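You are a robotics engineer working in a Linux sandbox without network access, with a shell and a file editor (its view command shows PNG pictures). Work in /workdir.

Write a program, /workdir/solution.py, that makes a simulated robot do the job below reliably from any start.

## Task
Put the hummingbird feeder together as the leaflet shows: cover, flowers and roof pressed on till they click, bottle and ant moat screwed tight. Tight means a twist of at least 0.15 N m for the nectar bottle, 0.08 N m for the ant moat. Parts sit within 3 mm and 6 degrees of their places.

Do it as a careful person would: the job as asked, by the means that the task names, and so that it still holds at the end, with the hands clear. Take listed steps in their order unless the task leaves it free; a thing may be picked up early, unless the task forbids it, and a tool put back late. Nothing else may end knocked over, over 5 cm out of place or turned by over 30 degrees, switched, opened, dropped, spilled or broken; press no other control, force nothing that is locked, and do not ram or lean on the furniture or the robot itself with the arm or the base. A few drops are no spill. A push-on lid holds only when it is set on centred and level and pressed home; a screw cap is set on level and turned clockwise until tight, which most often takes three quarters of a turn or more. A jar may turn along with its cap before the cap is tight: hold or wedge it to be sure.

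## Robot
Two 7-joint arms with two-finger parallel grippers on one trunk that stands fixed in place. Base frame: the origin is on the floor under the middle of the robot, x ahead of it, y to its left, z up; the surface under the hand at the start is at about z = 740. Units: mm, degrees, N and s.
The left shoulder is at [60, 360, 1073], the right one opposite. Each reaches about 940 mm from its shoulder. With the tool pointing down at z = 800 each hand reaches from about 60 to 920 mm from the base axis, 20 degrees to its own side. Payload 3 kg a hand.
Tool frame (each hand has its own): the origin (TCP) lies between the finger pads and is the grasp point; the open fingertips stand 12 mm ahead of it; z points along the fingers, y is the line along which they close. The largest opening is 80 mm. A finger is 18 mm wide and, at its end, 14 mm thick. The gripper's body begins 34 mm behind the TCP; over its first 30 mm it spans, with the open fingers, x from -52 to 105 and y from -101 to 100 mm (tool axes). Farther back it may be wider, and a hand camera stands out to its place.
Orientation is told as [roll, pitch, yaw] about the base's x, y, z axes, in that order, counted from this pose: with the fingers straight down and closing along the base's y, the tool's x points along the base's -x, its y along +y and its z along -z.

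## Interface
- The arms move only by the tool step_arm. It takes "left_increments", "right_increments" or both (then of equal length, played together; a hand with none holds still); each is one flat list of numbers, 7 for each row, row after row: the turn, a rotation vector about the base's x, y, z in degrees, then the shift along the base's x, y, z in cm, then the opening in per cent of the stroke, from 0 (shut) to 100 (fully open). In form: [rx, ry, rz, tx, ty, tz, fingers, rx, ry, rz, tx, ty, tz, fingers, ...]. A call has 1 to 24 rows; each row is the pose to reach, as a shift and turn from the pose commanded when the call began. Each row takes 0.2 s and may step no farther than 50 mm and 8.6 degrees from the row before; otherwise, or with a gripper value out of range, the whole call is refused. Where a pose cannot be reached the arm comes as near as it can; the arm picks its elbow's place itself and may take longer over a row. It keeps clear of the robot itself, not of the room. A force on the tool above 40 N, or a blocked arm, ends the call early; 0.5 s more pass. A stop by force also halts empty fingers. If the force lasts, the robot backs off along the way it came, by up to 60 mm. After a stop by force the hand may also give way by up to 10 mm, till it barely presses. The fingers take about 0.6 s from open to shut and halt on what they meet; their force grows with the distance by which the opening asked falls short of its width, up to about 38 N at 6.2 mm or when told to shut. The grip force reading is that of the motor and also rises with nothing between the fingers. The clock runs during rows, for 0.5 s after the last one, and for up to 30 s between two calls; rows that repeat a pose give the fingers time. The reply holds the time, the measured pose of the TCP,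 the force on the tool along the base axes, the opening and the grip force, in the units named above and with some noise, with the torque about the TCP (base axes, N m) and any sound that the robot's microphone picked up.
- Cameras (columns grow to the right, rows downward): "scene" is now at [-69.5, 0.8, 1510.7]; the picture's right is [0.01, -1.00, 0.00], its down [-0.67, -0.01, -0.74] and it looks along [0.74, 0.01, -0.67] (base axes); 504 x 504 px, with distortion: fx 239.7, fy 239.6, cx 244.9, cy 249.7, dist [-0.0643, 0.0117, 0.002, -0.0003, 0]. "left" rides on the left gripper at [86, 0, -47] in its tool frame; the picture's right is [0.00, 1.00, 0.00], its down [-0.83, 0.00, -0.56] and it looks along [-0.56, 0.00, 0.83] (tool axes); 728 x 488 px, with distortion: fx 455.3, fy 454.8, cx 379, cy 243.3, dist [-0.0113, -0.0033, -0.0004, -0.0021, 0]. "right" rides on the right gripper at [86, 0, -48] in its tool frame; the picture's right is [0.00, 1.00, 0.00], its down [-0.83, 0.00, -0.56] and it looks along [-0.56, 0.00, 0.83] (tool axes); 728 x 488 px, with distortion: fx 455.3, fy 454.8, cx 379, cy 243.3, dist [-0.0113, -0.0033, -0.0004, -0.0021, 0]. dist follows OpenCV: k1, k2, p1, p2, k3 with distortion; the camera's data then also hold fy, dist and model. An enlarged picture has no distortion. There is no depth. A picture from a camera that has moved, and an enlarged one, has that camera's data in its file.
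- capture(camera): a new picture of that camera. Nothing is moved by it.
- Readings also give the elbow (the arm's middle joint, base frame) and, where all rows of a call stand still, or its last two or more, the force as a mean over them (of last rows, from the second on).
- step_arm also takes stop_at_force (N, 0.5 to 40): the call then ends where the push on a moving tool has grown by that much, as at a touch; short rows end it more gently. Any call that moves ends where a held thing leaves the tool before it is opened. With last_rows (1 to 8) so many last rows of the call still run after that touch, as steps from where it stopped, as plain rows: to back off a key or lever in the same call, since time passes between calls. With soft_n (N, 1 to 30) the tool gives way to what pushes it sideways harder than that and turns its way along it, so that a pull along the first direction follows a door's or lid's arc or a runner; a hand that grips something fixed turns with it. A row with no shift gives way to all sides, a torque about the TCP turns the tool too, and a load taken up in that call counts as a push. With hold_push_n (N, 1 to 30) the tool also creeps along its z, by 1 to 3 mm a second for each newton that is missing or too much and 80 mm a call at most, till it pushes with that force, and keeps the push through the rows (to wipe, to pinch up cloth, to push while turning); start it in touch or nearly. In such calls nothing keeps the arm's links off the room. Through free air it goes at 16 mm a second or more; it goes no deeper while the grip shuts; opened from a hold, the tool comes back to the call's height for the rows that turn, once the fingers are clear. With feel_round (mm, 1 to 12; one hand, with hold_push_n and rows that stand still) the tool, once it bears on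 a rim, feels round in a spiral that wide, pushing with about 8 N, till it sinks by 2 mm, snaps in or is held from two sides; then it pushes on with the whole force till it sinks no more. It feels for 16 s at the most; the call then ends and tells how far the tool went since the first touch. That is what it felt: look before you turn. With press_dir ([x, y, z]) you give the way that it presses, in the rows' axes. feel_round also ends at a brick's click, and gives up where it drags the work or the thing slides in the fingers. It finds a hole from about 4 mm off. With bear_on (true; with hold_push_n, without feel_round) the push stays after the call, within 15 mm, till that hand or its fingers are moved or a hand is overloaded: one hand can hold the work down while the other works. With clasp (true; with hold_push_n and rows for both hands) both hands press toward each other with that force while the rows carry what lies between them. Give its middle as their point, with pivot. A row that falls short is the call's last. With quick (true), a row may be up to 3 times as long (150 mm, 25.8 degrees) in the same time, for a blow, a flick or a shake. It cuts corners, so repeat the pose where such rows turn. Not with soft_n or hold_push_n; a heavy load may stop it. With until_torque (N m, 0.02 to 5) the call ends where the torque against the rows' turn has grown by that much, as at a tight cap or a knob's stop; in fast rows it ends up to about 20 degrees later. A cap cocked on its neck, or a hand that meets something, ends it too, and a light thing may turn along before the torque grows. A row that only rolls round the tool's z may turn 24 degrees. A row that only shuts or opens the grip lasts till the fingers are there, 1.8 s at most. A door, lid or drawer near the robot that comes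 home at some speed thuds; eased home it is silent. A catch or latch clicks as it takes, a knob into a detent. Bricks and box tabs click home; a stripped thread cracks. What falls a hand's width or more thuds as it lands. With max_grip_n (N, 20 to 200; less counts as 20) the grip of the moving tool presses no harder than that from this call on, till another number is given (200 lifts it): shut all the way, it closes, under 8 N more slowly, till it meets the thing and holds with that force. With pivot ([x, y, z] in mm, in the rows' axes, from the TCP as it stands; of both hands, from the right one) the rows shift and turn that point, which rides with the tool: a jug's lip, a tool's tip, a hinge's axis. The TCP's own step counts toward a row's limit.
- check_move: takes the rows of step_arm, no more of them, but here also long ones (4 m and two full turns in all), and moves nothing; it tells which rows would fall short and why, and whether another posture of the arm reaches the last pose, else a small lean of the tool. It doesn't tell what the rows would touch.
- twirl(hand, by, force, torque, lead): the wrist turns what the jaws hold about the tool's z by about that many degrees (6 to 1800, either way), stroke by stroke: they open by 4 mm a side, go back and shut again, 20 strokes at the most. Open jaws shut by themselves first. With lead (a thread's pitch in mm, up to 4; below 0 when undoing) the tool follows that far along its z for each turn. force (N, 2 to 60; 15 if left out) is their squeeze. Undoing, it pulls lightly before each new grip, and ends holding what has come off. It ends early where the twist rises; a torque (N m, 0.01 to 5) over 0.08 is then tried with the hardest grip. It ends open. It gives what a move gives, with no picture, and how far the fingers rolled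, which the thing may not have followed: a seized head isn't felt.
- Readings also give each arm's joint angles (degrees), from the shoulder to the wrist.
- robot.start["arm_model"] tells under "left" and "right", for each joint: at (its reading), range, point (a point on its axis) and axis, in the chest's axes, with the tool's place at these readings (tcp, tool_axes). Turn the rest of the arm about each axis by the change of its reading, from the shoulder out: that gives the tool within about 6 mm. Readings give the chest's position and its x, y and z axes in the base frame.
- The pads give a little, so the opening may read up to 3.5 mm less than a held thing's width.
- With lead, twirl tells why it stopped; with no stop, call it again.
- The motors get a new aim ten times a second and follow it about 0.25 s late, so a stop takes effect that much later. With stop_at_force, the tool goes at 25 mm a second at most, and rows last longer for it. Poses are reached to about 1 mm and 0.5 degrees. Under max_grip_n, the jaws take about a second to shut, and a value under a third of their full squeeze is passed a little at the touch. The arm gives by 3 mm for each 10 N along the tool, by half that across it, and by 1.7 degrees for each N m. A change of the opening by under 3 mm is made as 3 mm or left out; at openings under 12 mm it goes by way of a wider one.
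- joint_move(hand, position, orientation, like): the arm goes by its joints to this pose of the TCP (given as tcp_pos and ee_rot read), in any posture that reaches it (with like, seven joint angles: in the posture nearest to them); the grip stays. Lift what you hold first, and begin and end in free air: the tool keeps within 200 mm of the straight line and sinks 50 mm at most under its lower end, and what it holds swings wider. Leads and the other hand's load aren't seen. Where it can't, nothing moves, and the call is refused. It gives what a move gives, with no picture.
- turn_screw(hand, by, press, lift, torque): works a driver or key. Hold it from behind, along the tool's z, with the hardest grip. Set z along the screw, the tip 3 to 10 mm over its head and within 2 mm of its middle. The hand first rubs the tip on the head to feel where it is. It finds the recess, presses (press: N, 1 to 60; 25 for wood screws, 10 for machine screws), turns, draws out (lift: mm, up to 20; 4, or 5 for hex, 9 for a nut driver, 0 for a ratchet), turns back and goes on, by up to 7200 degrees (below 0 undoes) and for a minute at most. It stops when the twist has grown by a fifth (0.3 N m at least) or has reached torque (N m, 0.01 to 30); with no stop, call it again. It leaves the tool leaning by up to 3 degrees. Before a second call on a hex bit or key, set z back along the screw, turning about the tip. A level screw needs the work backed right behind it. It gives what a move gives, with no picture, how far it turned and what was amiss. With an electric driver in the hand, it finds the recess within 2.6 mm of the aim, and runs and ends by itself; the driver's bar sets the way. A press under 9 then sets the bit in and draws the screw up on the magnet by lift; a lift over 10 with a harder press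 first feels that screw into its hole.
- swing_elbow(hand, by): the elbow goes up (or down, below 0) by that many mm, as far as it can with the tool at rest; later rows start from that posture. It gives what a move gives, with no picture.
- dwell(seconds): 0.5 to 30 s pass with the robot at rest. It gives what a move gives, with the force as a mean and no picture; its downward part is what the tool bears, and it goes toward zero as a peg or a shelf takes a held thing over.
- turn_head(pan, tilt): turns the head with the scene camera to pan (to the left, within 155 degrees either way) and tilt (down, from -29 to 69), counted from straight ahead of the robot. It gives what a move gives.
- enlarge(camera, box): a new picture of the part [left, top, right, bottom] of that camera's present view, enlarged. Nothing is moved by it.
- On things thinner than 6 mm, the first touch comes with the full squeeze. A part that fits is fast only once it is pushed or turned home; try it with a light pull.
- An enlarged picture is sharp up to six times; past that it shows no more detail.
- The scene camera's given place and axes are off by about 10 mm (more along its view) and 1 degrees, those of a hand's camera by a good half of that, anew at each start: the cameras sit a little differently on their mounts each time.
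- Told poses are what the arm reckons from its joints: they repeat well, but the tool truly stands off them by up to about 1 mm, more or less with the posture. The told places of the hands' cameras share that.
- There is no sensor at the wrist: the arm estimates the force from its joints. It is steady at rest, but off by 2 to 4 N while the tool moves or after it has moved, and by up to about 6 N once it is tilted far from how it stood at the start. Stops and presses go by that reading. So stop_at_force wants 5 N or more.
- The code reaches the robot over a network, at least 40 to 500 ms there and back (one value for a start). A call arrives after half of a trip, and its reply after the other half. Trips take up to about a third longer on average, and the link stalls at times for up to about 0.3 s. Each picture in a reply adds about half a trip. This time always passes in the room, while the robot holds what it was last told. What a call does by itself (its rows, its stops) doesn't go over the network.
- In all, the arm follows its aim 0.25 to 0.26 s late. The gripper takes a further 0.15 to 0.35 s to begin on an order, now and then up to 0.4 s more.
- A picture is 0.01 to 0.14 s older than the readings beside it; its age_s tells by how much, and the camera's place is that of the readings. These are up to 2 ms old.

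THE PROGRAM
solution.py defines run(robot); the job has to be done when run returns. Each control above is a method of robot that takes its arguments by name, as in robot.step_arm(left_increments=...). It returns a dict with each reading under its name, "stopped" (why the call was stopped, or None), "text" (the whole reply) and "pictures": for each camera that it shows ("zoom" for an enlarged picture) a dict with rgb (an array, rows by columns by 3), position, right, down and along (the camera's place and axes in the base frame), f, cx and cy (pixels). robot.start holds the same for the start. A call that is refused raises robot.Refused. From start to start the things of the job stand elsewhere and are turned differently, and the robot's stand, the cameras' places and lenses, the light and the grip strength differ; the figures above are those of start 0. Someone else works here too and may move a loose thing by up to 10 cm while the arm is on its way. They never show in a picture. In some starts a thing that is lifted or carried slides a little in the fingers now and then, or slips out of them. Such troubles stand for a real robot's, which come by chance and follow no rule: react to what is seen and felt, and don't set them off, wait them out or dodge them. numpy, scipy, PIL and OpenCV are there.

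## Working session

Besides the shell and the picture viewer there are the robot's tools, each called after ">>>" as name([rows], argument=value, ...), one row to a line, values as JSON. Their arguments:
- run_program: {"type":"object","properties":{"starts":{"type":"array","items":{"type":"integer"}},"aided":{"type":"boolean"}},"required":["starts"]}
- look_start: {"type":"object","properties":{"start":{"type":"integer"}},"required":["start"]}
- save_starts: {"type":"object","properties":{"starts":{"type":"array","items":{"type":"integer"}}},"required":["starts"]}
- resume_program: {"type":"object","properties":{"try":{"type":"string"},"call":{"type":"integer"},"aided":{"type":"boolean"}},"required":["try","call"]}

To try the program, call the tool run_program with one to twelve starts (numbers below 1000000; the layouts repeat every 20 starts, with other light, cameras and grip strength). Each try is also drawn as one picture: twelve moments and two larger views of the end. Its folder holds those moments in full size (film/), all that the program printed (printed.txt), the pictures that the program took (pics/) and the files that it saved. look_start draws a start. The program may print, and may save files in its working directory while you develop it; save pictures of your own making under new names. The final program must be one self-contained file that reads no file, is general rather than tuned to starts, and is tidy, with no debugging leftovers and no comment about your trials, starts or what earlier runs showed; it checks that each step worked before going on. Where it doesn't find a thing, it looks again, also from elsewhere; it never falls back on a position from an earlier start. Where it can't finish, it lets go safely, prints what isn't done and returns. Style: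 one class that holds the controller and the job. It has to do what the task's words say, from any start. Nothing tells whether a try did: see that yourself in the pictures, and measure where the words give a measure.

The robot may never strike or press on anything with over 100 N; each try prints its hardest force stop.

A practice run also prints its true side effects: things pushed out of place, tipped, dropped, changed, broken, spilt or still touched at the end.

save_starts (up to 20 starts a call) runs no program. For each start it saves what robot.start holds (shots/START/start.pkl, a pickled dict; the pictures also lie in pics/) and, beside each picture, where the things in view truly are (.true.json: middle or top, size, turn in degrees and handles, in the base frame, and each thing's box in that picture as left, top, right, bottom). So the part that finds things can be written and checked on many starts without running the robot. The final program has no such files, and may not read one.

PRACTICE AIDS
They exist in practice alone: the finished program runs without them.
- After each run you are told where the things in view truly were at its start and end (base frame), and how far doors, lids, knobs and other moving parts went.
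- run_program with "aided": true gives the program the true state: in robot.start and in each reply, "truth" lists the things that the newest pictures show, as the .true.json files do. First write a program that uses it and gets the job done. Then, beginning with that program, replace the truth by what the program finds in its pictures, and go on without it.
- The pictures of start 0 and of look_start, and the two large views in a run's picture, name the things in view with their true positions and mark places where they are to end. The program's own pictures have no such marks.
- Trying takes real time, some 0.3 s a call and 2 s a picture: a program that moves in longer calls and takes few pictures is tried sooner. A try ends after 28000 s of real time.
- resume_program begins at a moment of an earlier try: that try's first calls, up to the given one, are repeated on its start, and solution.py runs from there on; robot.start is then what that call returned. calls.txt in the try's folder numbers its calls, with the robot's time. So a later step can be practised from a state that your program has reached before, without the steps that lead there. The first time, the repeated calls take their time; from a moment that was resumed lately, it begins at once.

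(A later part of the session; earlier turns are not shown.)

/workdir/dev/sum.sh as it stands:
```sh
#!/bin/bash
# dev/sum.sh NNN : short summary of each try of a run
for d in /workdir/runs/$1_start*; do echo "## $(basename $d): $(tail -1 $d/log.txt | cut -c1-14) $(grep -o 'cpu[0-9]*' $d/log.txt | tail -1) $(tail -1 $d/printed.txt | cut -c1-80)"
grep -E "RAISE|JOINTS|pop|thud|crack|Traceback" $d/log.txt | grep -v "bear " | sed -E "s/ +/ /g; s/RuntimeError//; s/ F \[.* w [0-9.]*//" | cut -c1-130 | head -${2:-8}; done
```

>>> run_program(starts=[112,113,114,115,116,117,118,119,123,125,120,126], aided=false)

```text
start 112: the program ran to its end; ended at 971 s after 502 calls; force stops 0; side effects: none; picture: runs/046_start112/film.png
truly, at the start (base frame, mm): feeder basin middle [611.0, 276.0, 757.0], turned -59.0 degrees; perch ring middle [628.0, 642.0, 757.0], turned -95.0 degrees; neck washer middle [546.0, 503.0, 754.0], turned -95.0 degrees; feeder cover middle [655.0, 45.0, 762.0], turned -90.0 degrees; feeder flower middle [528.0, 82.0, 759.0], turned -90.0 degrees; feeder flower middle [474.0, -73.0, 752.0], turned 142.0 degrees; feeder flower middle [522.0, 4.0, 756.0], turned -129.0 degrees; feeder flower middle [534.0, -86.0, 759.0], turned -21.0 degrees; feeder flower middle [528.0, -142.0, 759.0], turned 2.0 degrees; nectar bottle middle [670.0, -65.0, 808.0], turned -90.0 degrees; copper roof middle [671.0, 493.0, 769.0], turned -95.0 degrees; ant moat middle [610.0, -135.0, 775.0], turned -90.0 degrees; flower tray middle [610.0, -30.0, 751.0], turned -90.0 degrees; perch tray middle [624.0, 597.0, 748.0], turned -95.0 degrees
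truly, at the end (base frame, mm): feeder basin middle [423.0, 233.0, 757.0], turned -164.0 degrees; perch ring middle [424.0, 233.0, 756.0], turned -64.0 degrees; neck washer middle [424.0, 234.0, 785.0], turned -162.0 degrees; feeder cover middle [423.0, 233.0, 786.0], turned -105.0 degrees; feeder flower middle [461.0, 248.0, 788.0], turned -26.0 degrees; feeder flower middle [385.0, 244.0, 788.0], turned -136.0 degrees; feeder flower middle [448.0, 202.0, 788.0], turned -70.0 degrees; feeder flower middle [421.0, 273.0, 788.0], turned -39.0 degrees; feeder flower middle [401.0, 200.0, 788.0], turned 32.0 degrees; nectar bottle middle [423.0, 233.0, 851.0], turned -170.0 degrees; copper roof middle [423.0, 233.0, 928.0], turned -43.0 degrees; ant moat middle [423.0, 233.0, 970.0], turned 51.0 degrees; perch tray middle [624.0, 597.0, 748.0], turned -95.0 degrees
Mishap: the fingers did not get the washer.
The feeder is assembled.

start 113: the program ran to its end; ended at 1003 s after 510 calls; force stops 0; side effects: none; picture: runs/046_start113/film.png
truly, at the start (base frame, mm): feeder basin middle [708.0, 57.0, 757.0], turned 123.0 degrees; perch ring middle [740.0, 399.0, 757.0], turned -92.0 degrees; neck washer middle [666.0, 256.0, 754.0], turned -92.0 degrees; feeder cover middle [755.0, -155.0, 762.0], turned -90.0 degrees; feeder flower middle [628.0, -118.0, 759.0], turned -90.0 degrees; feeder flower middle [634.0, -174.0, 759.0], turned -67.0 degrees; feeder flower middle [518.0, -222.0, 752.0], turned -72.0 degrees; feeder flower middle [508.0, -131.0, 752.0], turned -118.0 degrees; feeder flower middle [628.0, -342.0, 759.0], turned 2.0 degrees; nectar bottle middle [770.0, -265.0, 808.0], turned -90.0 degrees; copper roof middle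 [791.0, 252.0, 769.0], turned -92.0 degrees; ant moat middle [710.0, -335.0, 775.0], turned -90.0 degrees; flower tray middle [710.0, -230.0, 751.0], turned -90.0 degrees; perch tray middle [739.0, 354.0, 748.0], turned -92.0 degrees
truly, at the end (base frame, mm): feeder basin middle [504.0, 67.0, 757.0], turned -166.0 degrees; perch ring middle [504.0, 66.0, 756.0], turned 81.0 degrees; neck washer middle [504.0, 65.0, 784.0], turned 55.0 degrees; feeder cover middle [504.0, 67.0, 786.0], turned 151.0 degrees; feeder flower middle [477.0, 96.0, 788.0], turned 148.0 degrees; feeder flower middle [543.0, 59.0, 788.0], turned -172.0 degrees; feeder flower middle [467.0, 50.0, 788.0], turned 74.0 degrees; feeder flower middle [508.0, 27.0, 788.0], turned 134.0 degrees; feeder flower middle [523.0, 101.0, 788.0], turned -144.0 degrees; nectar bottle middle [504.0, 67.0, 851.0], turned 40.0 degrees; copper roof middle [504.0, 67.0, 928.0], turned 21.0 degrees; ant moat middle [504.0, 67.0, 970.0], turned 84.0 degrees; yellow t-shirt middle [660.0, 702.0, 762.0], its own corners (two of the hem, then the upper outer ends) [[683.0, 651.0, 743.0], [654.0, 706.0, 742.0], [722.0, 734.0, 741.0], [545.0, 658.0, 741.0]], the middle of its top edge [625.0, 747.0, 742.0], 22% lying open
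The feeder is assembled.

start 114: the program ran to its end; ended at 992 s after 490 calls; force stops 0; side effects: none; picture: runs/046_start114/film.png
truly, at the start (base frame, mm): feeder basin middle [716.0, 257.0, 757.0], turned -72.0 degrees; perch ring middle [683.0, 622.0, 757.0], turned -97.0 degrees; neck washer middle [596.0, 486.0, 754.0], turned -97.0 degrees; feeder cover middle [732.0, 40.0, 762.0], turned -92.0 degrees; feeder flower middle [606.0, 82.0, 759.0], turned -92.0 degrees; feeder flower middle [570.0, -10.0, 756.0], turned 43.0 degrees; feeder flower middle [456.0, 19.0, 752.0], turned -75.0 degrees; feeder flower middle [580.0, -93.0, 756.0], turned 99.0 degrees; feeder flower middle [598.0, -142.0, 759.0], turned 0.0 degrees; nectar bottle middle [743.0, -71.0, 808.0], turned -92.0 degrees; copper roof middle [720.0, 471.0, 769.0], turned -97.0 degrees; ant moat middle [680.0, -138.0, 775.0], turned -92.0 degrees; flower tray middle [684.0, -33.0, 751.0], turned -92.0 degrees
truly, at the end (base frame, mm): feeder basin middle [442.0, 194.0, 757.0], turned -2.0 degrees; perch ring middle [441.0, 194.0, 756.0], turned 91.0 degrees; neck washer middle [442.0, 194.0, 785.0], turned 51.0 degrees; feeder cover middle [442.0, 194.0, 786.0], turned 88.0 degrees; feeder flower middle [452.0, 156.0, 788.0], turned 116.0 degrees; feeder flower middle [410.0, 219.0, 788.0], turned -89.0 degrees; feeder flower middle [408.0, 172.0, 788.0], turned -160.0 degrees; feeder flower middle [456.0, 232.0, 788.0], turned -167.0 degrees; feeder flower middle [482.0, 192.0, 788.0], turned -57.0 degrees; nectar bottle middle [442.0, 194.0, 851.0], turned 24.0 degrees; copper roof middle [442.0, 194.0, 928.0], turned 2.0 degrees; ant moat middle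 [442.0, 194.0, 970.0], turned 68.0 degrees; perch tray middle [677.0, 577.0, 748.0], turned -97.0 degrees
The feeder is assembled.

start 115: the program ran to its end; ended at 1042 s after 514 calls; force stops 0; side effects: none; picture: runs/046_start115/film.png
truly, at the start (base frame, mm): feeder basin middle [649.0, 86.0, 757.0], turned 18.0 degrees; perch ring middle [638.0, 425.0, 757.0], turned -92.0 degrees; neck washer middle [564.0, 282.0, 754.0], turned -92.0 degrees; feeder cover middle [678.0, -106.0, 762.0], turned -92.0 degrees; feeder flower middle [552.0, -65.0, 759.0], turned -92.0 degrees; feeder flower middle [404.0, -221.0, 752.0], turned -47.0 degrees; feeder flower middle [529.0, -231.0, 755.0], turned 101.0 degrees; feeder flower middle [411.0, -77.0, 752.0], turned -53.0 degrees; feeder flower middle [545.0, -289.0, 759.0], turned 0.0 degrees; nectar bottle middle [690.0, -217.0, 808.0], turned -92.0 degrees; copper roof middle [689.0, 278.0, 769.0], turned -92.0 degrees; ant moat middle [628.0, -285.0, 775.0], turned -92.0 degrees; perch tray middle [637.0, 380.0, 748.0], turned -92.0 degrees; flower tray middle [631.0, -180.0, 751.0], turned -92.0 degrees; feeder leaflet middle [915.0, 31.0, 873.0], turned -99.0 degrees
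truly, at the end (base frame, mm): feeder basin middle [452.0, 99.0, 757.0], turned 83.0 degrees; perch ring middle [452.0, 100.0, 756.0], turned 63.0 degrees; neck washer middle [452.0, 98.0, 784.0], turned 32.0 degrees; feeder cover middle [452.0, 99.0, 786.0], turned 88.0 degrees; feeder flower middle [419.0, 77.0, 788.0], turned 51.0 degrees; feeder flower middle [492.0, 97.0, 788.0], turned -130.0 degrees; feeder flower middle [420.0, 124.0, 788.0], turned 51.0 degrees; feeder flower middle [463.0, 60.0, 788.0], turned 161.0 degrees; feeder flower middle [466.0, 136.0, 788.0], turned 152.0 degrees; nectar bottle middle [452.0, 99.0, 851.0], turned 46.0 degrees; copper roof middle [452.0, 99.0, 928.0], turned 20.0 degrees; ant moat middle [452.0, 99.0, 970.0], turned 87.0 degrees; yellow t-shirt middle [560.0, 752.0, 762.0], its own corners (two of the hem, then the upper outer ends) [[583.0, 701.0, 743.0], [554.0, 756.0, 742.0], [622.0, 784.0, 741.0], [445.0, 708.0, 741.0]], the middle of its top edge [525.0, 797.0, 742.0], 22% lying open
The feeder is assembled.

start 116: the program ran to its end; ended at 1001 s after 497 calls; force stops 0; side effects: none; picture: runs/046_start116/film.png
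truly, at the start (base frame, mm): feeder basin middle [631.0, 116.0, 757.0], turned -124.0 degrees; perch ring middle [616.0, 450.0, 757.0], turned -96.0 degrees; neck washer middle [530.0, 314.0, 754.0], turned -96.0 degrees; feeder cover middle [655.0, -155.0, 762.0], turned -90.0 degrees; feeder flower middle [528.0, -118.0, 759.0], turned -90.0 degrees; feeder flower middle [454.0, -305.0, 751.0], turned -93.0 degrees; feeder flower middle [458.0, -120.0, 751.0], turned -87.0 degrees; feeder flower middle [406.0, -186.0, 752.0], turned -48.0 degrees; feeder flower middle [528.0, -342.0, 759.0], turned 2.0 degrees; nectar bottle middle [670.0, -265.0, 808.0], turned -90.0 degrees; copper roof middle [655.0, 300.0, 769.0], turned -96.0 degrees; ant moat middle [610.0, -335.0, 775.0], turned -90.0 degrees; flower tray middle [610.0, -230.0, 751.0], turned -90.0 degrees; perch tray middle [611.0, 405.0, 748.0], turned -96.0 degrees; feeder leaflet middle [949.0, 73.0, 873.0], turned -90.0 degrees
truly, at the end (base frame, mm): feeder basin middle [497.0, 72.0, 757.0], turned -51.0 degrees; perch ring middle [497.0, 72.0, 756.0], turned 77.0 degrees; neck washer middle [497.0, 72.0, 785.0], turned 49.0 degrees; feeder cover middle [497.0, 72.0, 786.0], turned 151.0 degrees; feeder flower middle [536.0, 64.0, 788.0], turned -171.0 degrees; feeder flower middle [470.0, 101.0, 788.0], turned -139.0 degrees; feeder flower middle [517.0, 107.0, 788.0], turned 0.0 degrees; feeder flower middle [461.0, 55.0, 788.0], turned 109.0 degrees; feeder flower middle [502.0, 32.0, 788.0], turned -125.0 degrees; nectar bottle middle [497.0, 72.0, 851.0], turned 38.0 degrees; copper roof middle [497.0, 72.0, 928.0], turned 12.0 degrees; ant moat middle [497.0, 72.0, 970.0], turned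 78.0 degrees; yellow t-shirt middle [560.0, 702.0, 762.0], its own corners (two of the hem, then the upper outer ends) [[583.0, 651.0, 743.0], [554.0, 706.0, 742.0], [622.0, 734.0, 741.0], [445.0, 658.0, 741.0]], the middle of its top edge [525.0, 747.0, 742.0], 22% lying open; perch tray middle [611.0, 405.0, 748.0], turned -96.0 degrees
The feeder is assembled.

start 117: the program ran to its end; ended at 1047 s after 432 calls; force stops 2, the hardest at 50 N; side effects: none; picture: runs/046_start117/film.png
truly, at the start (base frame, mm): feeder basin middle [581.0, 138.0, 757.0], turned -156.0 degrees; perch ring middle [611.0, 507.0, 757.0], turned -98.0 degrees; neck washer middle [521.0, 373.0, 754.0], turned -98.0 degrees; feeder cover middle [663.0, -51.0, 762.0], turned -90.0 degrees; feeder flower middle [536.0, -14.0, 759.0], turned -90.0 degrees; feeder flower middle [524.0, -92.0, 756.0], turned -13.0 degrees; feeder flower middle [379.0, -22.0, 752.0], turned 154.0 degrees; feeder flower middle [523.0, -193.0, 756.0], turned 13.0 degrees; feeder flower middle [535.0, -238.0, 759.0], turned 2.0 degrees; nectar bottle middle [677.0, -161.0, 808.0], turned -90.0 degrees; copper roof middle [645.0, 356.0, 769.0], turned -98.0 degrees; ant moat middle [617.0, -231.0, 775.0], turned -90.0 degrees; perch tray middle [604.0, 462.0, 748.0], turned -98.0 degrees; flower tray middle [617.0, -126.0, 751.0], turned -90.0 degrees
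truly, at the end (base frame, mm): feeder basin middle [464.0, -157.0, 764.0], turned 62.0 degrees; perch ring middle [463.0, -157.0, 763.0], turned -158.0 degrees; neck washer middle [521.0, 373.0, 754.0], turned -98.0 degrees; feeder cover middle [461.0, -157.0, 793.0], turned -106.0 degrees; feeder flower middle [485.0, -188.0, 798.0], turned -102.0 degrees; feeder flower middle [459.0, -117.0, 795.0], turned -1.0 degrees; feeder flower middle [498.0, -143.0, 799.0], turned 103.0 degrees; feeder flower middle [394.0, -149.0, 758.0], turned -66.0 degrees; feeder flower middle [422.0, -146.0, 790.0], turned -53.0 degrees; nectar bottle middle [684.0, -170.0, 808.0], turned -90.0 degrees; copper roof middle [645.0, 356.0, 769.0], turned -98.0 degrees; ant moat middle [624.0, -240.0, 775.0], turned -90.0 degrees; yellow t-shirt middle [560.0, 802.0, 762.0], its own corners (two of the hem, then the upper outer ends) [[583.0, 751.0, 743.0], [554.0, 806.0, 742.0], [622.0, 834.0, 741.0], [445.0, 758.0, 741.0]], the middle of its top edge [525.0, 847.0, 742.0], 22% lying open; perch tray middle [604.0, 462.0, 748.0], turned -98.0 degrees
Mishap: the fingers met something at the flower.
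Mishap: the fingers met something at the flower.
Mishap: the fingers met something at the flower.
Mishap: the flower is not on its place.
Mishap: the fingers met something at the flower.
Mishap: the flower is not on its place.
Mishap: the flower is not on its place.
Mishap: the feeder is not to be seen.
Mishap: the feeder is not to be seen.
Mishap: the feeder is not to be seen.
Mishap: the feeder is not to be seen.
Mishap: the feeder is not to be seen.
Mishap: the feeder is not to be seen.
Mishap: the feeder is not to be seen.
Mishap: the feeder is not to be seen.
Mishap: the feeder is not to be seen.
Mishap: the feeder is not to be seen.
Mishap: the arm was stopped on its way.
Mishap: the arm was stopped on its way.
Not done: flower, washer, bottle, roof, moat.

start 118: the program ran to its end; ended at 1215 s after 521 calls; force stops 0; side effects: none; picture: runs/046_start118/film.png
truly, at the start (base frame, mm): feeder basin middle [582.0, 135.0, 757.0], turned -144.0 degrees; perch ring middle [644.0, 545.0, 757.0], turned -99.0 degrees; neck washer middle [552.0, 413.0, 754.0], turned -99.0 degrees; feeder cover middle [655.0, -55.0, 762.0], turned -90.0 degrees; feeder flower middle [528.0, -18.0, 759.0], turned -90.0 degrees; feeder flower middle [464.0, -39.0, 751.0], turned -77.0 degrees; feeder flower middle [437.0, -145.0, 752.0], turned 137.0 degrees; feeder flower middle [550.0, -151.0, 756.0], turned 85.0 degrees; feeder flower middle [528.0, -242.0, 759.0], turned 2.0 degrees; nectar bottle middle [670.0, -165.0, 808.0], turned -90.0 degrees; copper roof middle [676.0, 394.0, 769.0], turned -99.0 degrees; ant moat middle [610.0, -235.0, 775.0], turned -90.0 degrees; flower tray middle [610.0, -130.0, 751.0], turned -90.0 degrees
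truly, at the end (base frame, mm): feeder basin middle [480.0, 158.0, 757.0], turned -51.0 degrees; perch ring middle [479.0, 158.0, 756.0], turned 75.0 degrees; neck washer middle [480.0, 159.0, 785.0], turned -157.0 degrees; feeder cover middle [480.0, 158.0, 786.0], turned 122.0 degrees; feeder flower middle [465.0, 121.0, 788.0], turned 80.0 degrees; feeder flower middle [470.0, 197.0, 788.0], turned 51.0 degrees; feeder flower middle [440.0, 161.0, 788.0], turned 10.0 degrees; feeder flower middle [514.0, 180.0, 788.0], turned -153.0 degrees; feeder flower middle [510.0, 133.0, 788.0], turned -95.0 degrees; nectar bottle middle [480.0, 158.0, 851.0], turned 65.0 degrees; copper roof middle [480.0, 158.0, 928.0], turned -159.0 degrees; ant moat middle [480.0, 158.0, 970.0], turned -88.0 degrees; yellow t-shirt middle [560.0, 802.0, 762.0], its own corners (two of the hem, then the upper outer ends) [[583.0, 751.0, 743.0], [554.0, 806.0, 742.0], [622.0, 834.0, 741.0], [445.0, 758.0, 741.0]], the middle of its top edge [525.0, 847.0, 742.0], 22% lying open; perch tray middle [637.0, 501.0, 748.0], turned -99.0 degrees
Mishap: the fingers did not get the washer.
The feeder is assembled.

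start 119: the program ran to its end; ended at 997 s after 497 calls; force stops 0; side effects: none; picture: runs/046_start119/film.png
truly, at the start (base frame, mm): feeder basin middle [629.0, 205.0, 757.0], turned -76.0 degrees; perch ring middle [625.0, 551.0, 757.0], turned -104.0 degrees; neck washer middle [523.0, 427.0, 754.0], turned -104.0 degrees; feeder cover middle [686.0, -17.0, 762.0], turned -98.0 degrees; feeder flower middle [565.0, 36.0, 759.0], turned -98.0 degrees; feeder flower middle [380.0, -47.0, 752.0], turned 7.0 degrees; feeder flower middle [534.0, -147.0, 755.0], turned 156.0 degrees; feeder flower middle [415.0, 26.0, 752.0], turned 95.0 degrees; feeder flower middle [535.0, -185.0, 759.0], turned -6.0 degrees; nectar bottle middle [686.0, -128.0, 808.0], turned -98.0 degrees; copper roof middle [644.0, 397.0, 769.0], turned -104.0 degrees; ant moat middle [617.0, -190.0, 775.0], turned -98.0 degrees; flower tray middle [631.0, -86.0, 751.0], turned -98.0 degrees; perch tray middle [615.0, 508.0, 748.0], turned -104.0 degrees; feeder leaflet middle [908.0, 260.0, 873.0], turned -92.0 degrees
truly, at the end (base frame, mm): feeder basin middle [434.0, 198.0, 757.0], turned 165.0 degrees; perch ring middle [434.0, 197.0, 756.0], turned -94.0 degrees; neck washer middle [434.0, 198.0, 785.0], turned -135.0 degrees; feeder cover middle [434.0, 198.0, 786.0], turned -112.0 degrees; feeder flower middle [408.0, 167.0, 788.0], turned -47.0 degrees; feeder flower middle [437.0, 238.0, 788.0], turned -10.0 degrees; feeder flower middle [455.0, 164.0, 788.0], turned 151.0 degrees; feeder flower middle [397.0, 213.0, 788.0], turned -118.0 degrees; nectar bottle middle [434.0, 198.0, 851.0], turned -159.0 degrees; copper roof middle [434.0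, 198.0, 928.0], turned -2.0 degrees; ant moat middle [434.0, 198.0, 970.0], turned 47.0 degrees; perch tray middle [615.0, 508.0, 748.0], turned -104.0 degrees; yellow t-shirt middle [560.0, 852.0, 762.0], its own corners (two of the hem, then the upper outer ends) [[583.0, 801.0, 743.0], [554.0, 856.0, 742.0], [622.0, 884.0, 741.0], [445.0, 808.0, 741.0]], the middle of its top edge [525.0, 897.0, 742.0], 22% lying open
Mishap: the flower is not where it was seen.
The feeder is assembled.

start 123: the program ran to its end; ended at 1050 s after 541 calls; force stops 0; side effects: none; picture: runs/046_start123/film.png
truly, at the start (base frame, mm): feeder basin middle [746.0, 196.0, 757.0], turned -112.0 degrees; perch ring middle [734.0, 524.0, 757.0], turned -94.0 degrees; neck washer middle [654.0, 384.0, 754.0], turned -94.0 degrees; feeder cover middle [763.0, -51.0, 762.0], turned -93.0 degrees; feeder flower middle [638.0, -7.0, 759.0], turned -93.0 degrees; feeder flower middle [454.0, -99.0, 752.0], turned 138.0 degrees; feeder flower middle [659.0, -166.0, 755.0], turned -16.0 degrees; feeder flower middle [603.0, -179.0, 756.0], turned -129.0 degrees; feeder flower middle [627.0, -231.0, 759.0], turned -1.0 degrees; nectar bottle middle [772.0, -161.0, 808.0], turned -93.0 degrees; copper roof middle [779.0, 375.0, 769.0], turned -94.0 degrees; ant moat middle [709.0, -228.0, 775.0], turned -93.0 degrees; flower tray middle [714.0, -123.0, 751.0], turned -93.0 degrees; perch tray middle [731.0, 479.0, 748.0], turned -94.0 degrees
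truly, at the end (base frame, mm): feeder basin middle [485.0, 71.0, 757.0], turned -84.0 degrees; perch ring middle [485.0, 71.0, 756.0], turned 29.0 degrees; neck washer middle [485.0, 70.0, 784.0], turned 8.0 degrees; feeder cover middle [485.0, 71.0, 786.0], turned 108.0 degrees; feeder flower middle [509.0, 39.0, 788.0], turned 107.0 degrees; feeder flower middle [447.0, 83.0, 788.0], turned -111.0 degrees; feeder flower middle [485.0, 111.0, 788.0], turned -133.0 degrees; feeder flower middle [523.0, 83.0, 788.0], turned -77.0 degrees; feeder flower middle [462.0, 38.0, 788.0], turned -149.0 degrees; nectar bottle middle [485.0, 71.0, 851.0], turned -6.0 degrees; copper roof middle [485.0, 71.0, 928.0], turned 0.0 degrees; ant moat middle [485.0, 71.0, 970.0], turned 86.0 degrees; yellow t-shirt middle [660.0, 802.0, 762.0], its own corners (two of the hem, then the upper outer ends) [[683.0, 751.0, 743.0], [654.0, 806.0, 742.0], [722.0, 834.0, 741.0], [545.0, 758.0, 741.0]], the middle of its top edge [625.0, 847.0, 742.0], 22% lying open
The feeder is assembled.

start 125: the program ran to its end; ended at 987 s after 517 calls; force stops 0; side effects: none; picture: runs/046_start125/film.png
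truly, at the start (base frame, mm): feeder basin middle [703.0, 182.0, 757.0], turned 5.0 degrees; perch ring middle [629.0, 538.0, 757.0], turned -93.0 degrees; neck washer middle [551.0, 397.0, 754.0], turned -93.0 degrees; feeder cover middle [655.0, -55.0, 762.0], turned -90.0 degrees; feeder flower middle [528.0, -18.0, 759.0], turned -90.0 degrees; feeder flower middle [394.0, -113.0, 752.0], turned -41.0 degrees; feeder flower middle [557.0, -67.0, 756.0], turned 165.0 degrees; feeder flower middle [377.0, -201.0, 752.0], turned -33.0 degrees; feeder flower middle [528.0, -242.0, 759.0], turned 2.0 degrees; nectar bottle middle [670.0, -165.0, 808.0], turned -90.0 degrees; copper roof middle [676.0, 390.0, 769.0], turned -93.0 degrees; ant moat middle [610.0, -235.0, 775.0], turned -90.0 degrees; flower tray middle [610.0, -130.0, 751.0], turned -90.0 degrees; perch tray middle [627.0, 493.0, 748.0], turned -93.0 degrees; feeder leaflet middle [921.0, 278.0, 873.0], turned -98.0 degrees
truly, at the end (base frame, mm): feeder basin middle [459.0, 167.0, 757.0], turned -115.0 degrees; perch ring middle [459.0, 166.0, 756.0], turned -114.0 degrees; neck washer middle [459.0, 167.0, 785.0], turned -137.0 degrees; feeder cover middle [459.0, 167.0, 786.0], turned -78.0 degrees; feeder flower middle [495.0, 150.0, 788.0], turned -71.0 degrees; feeder flower middle [486.0, 196.0, 788.0], turned -86.0 degrees; feeder flower middle [455.0, 127.0, 788.0], turned -152.0 degrees; feeder flower middle [439.0, 201.0, 788.0], turned 34.0 degrees; feeder flower middle [420.0, 159.0, 788.0], turned -15.0 degrees; nectar bottle middle [459.0, 167.0, 851.0], turned -134.0 degrees; copper roof middle [459.0, 167.0, 928.0], turned 76.0 degrees; ant moat middle [459.0, 167.0, 970.0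], turned 86.0 degrees; yellow t-shirt middle [560.0, 802.0, 762.0], its own corners (two of the hem, then the upper outer ends) [[583.0, 751.0, 743.0], [554.0, 806.0, 742.0], [622.0, 834.0, 741.0], [445.0, 758.0, 741.0]], the middle of its top edge [525.0, 847.0, 742.0], 22% lying open; perch tray middle [627.0, 493.0, 748.0], turned -93.0 degrees
Mishap: the arm was stopped on its way.
The feeder is assembled.

start 120: the program ran to its end; ended at 1005 s after 497 calls; force stops 0; side effects: none; picture: runs/046_start120/film.png
truly, at the start (base frame, mm): feeder basin middle [689.0, 187.0, 757.0], turned -169.0 degrees; perch ring middle [701.0, 520.0, 757.0], turned -78.0 degrees; neck washer middle [662.0, 364.0, 754.0], turned -78.0 degrees; feeder cover middle [769.0, -64.0, 762.0], turned -96.0 degrees; feeder flower middle [647.0, -13.0, 759.0], turned -96.0 degrees; feeder flower middle [659.0, -88.0, 756.0], turned 50.0 degrees; feeder flower middle [518.0, -128.0, 752.0], turned -80.0 degrees; feeder flower middle [471.0, -43.0, 752.0], turned -101.0 degrees; feeder flower middle [623.0, -236.0, 759.0], turned -4.0 degrees; nectar bottle middle [772.0, -175.0, 808.0], turned -96.0 degrees; copper roof middle [784.0, 389.0, 769.0], turned -78.0 degrees; ant moat middle [705.0, -238.0, 775.0], turned -96.0 degrees; flower tray middle [716.0, -133.0, 751.0], turned -96.0 degrees
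truly, at the end (base frame, mm): feeder basin middle [498.0, 119.0, 757.0], turned 77.0 degrees; perch ring middle [497.0, 119.0, 756.0], turned -107.0 degrees; neck washer middle [497.0, 119.0, 785.0], turned -137.0 degrees; feeder cover middle [498.0, 119.0, 786.0], turned -35.0 degrees; feeder flower middle [475.0, 86.0, 788.0], turned -115.0 degrees; feeder flower middle [522.0, 87.0, 788.0], turned 73.0 degrees; feeder flower middle [497.0, 159.0, 788.0], turned -23.0 degrees; feeder flower middle [536.0, 132.0, 788.0], turned -149.0 degrees; feeder flower middle [459.0, 131.0, 788.0], turned 110.0 degrees; nectar bottle middle [498.0, 119.0, 851.0], turned -146.0 degrees; copper roof middle [498.0, 119.0, 928.0], turned 13.0 degrees; ant moat middle [498.0, 119.0, 970.0], turned 73.0 degrees; yellow t-shirt middle [660.0, 802.0, 762.0], its own corners (two of the hem, then the upper outer ends) [[683.0, 751.0, 743.0], [654.0, 806.0, 742.0], [722.0, 834.0, 741.0], [545.0, 758.0, 741.0]], the middle of its top edge [625.0, 847.0, 742.0], 22% lying open
Mishap: the arm was stopped on its way.
The feeder is assembled.

start 126: the program ran to its end; ended at 1034 s after 510 calls; force stops 0; side effects: none; picture: runs/046_start126/film.png
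truly, at the start (base frame, mm): feeder basin middle [631.0, 134.0, 757.0], turned -166.0 degrees; perch ring middle [581.0, 474.0, 757.0], turned -75.0 degrees; neck washer middle [551.0, 315.0, 754.0], turned -75.0 degrees; feeder cover middle [655.0, -105.0, 762.0], turned -90.0 degrees; feeder flower middle [528.0, -68.0, 759.0], turned -90.0 degrees; feeder flower middle [406.0, -125.0, 752.0], turned -14.0 degrees; feeder flower middle [436.0, -203.0, 752.0], turned 42.0 degrees; feeder flower middle [560.0, -200.0, 756.0], turned 107.0 degrees; feeder flower middle [528.0, -292.0, 759.0], turned 2.0 degrees; nectar bottle middle [670.0, -215.0, 808.0], turned -90.0 degrees; copper roof middle [672.0, 348.0, 769.0], turned -75.0 degrees; ant moat middle [610.0, -285.0, 775.0], turned -90.0 degrees; feeder leaflet middle [904.0, 138.0, 873.0], turned -91.0 degrees; flower tray middle [610.0, -180.0, 751.0], turned -90.0 degrees; perch tray middle [593.0, 430.0, 748.0], turned -75.0 degrees
truly, at the end (base frame, mm): feeder basin middle [455.0, 123.0, 757.0], turned 77.0 degrees; perch ring middle [456.0, 123.0, 756.0], turned -109.0 degrees; feeder cover middle [455.0, 123.0, 786.0], turned -95.0 degrees; feeder flower middle [415.0, 126.0, 788.0], turned -24.0 degrees; feeder flower middle [489.0, 143.0, 788.0], turned -31.0 degrees; feeder flower middle [446.0, 162.0, 788.0], turned 72.0 degrees; feeder flower middle [485.0, 96.0, 788.0], turned -113.0 degrees; feeder flower middle [439.0, 86.0, 788.0], turned 20.0 degrees; nectar bottle middle [455.0, 123.0, 851.0], turned -135.0 degrees; copper roof middle [455.0, 123.0, 928.0], turned 38.0 degrees; ant moat middle [455.0, 123.0, 970.0], turned 85.0 degrees; yellow t-shirt middle [560.0, 752.0, 762.0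], its own corners (two of the hem, then the upper outer ends) [[583.0, 701.0, 743.0], [554.0, 756.0, 742.0], [622.0, 784.0, 741.0], [445.0, 708.0, 741.0]], the middle of its top edge [525.0, 797.0, 742.0], 22% lying open; perch tray middle [593.0, 430.0, 748.0], turned -75.0 degrees
Mishap: the arm was stopped on its way.
Mishap: the arm was stopped on its way.
The feeder is assembled.
```

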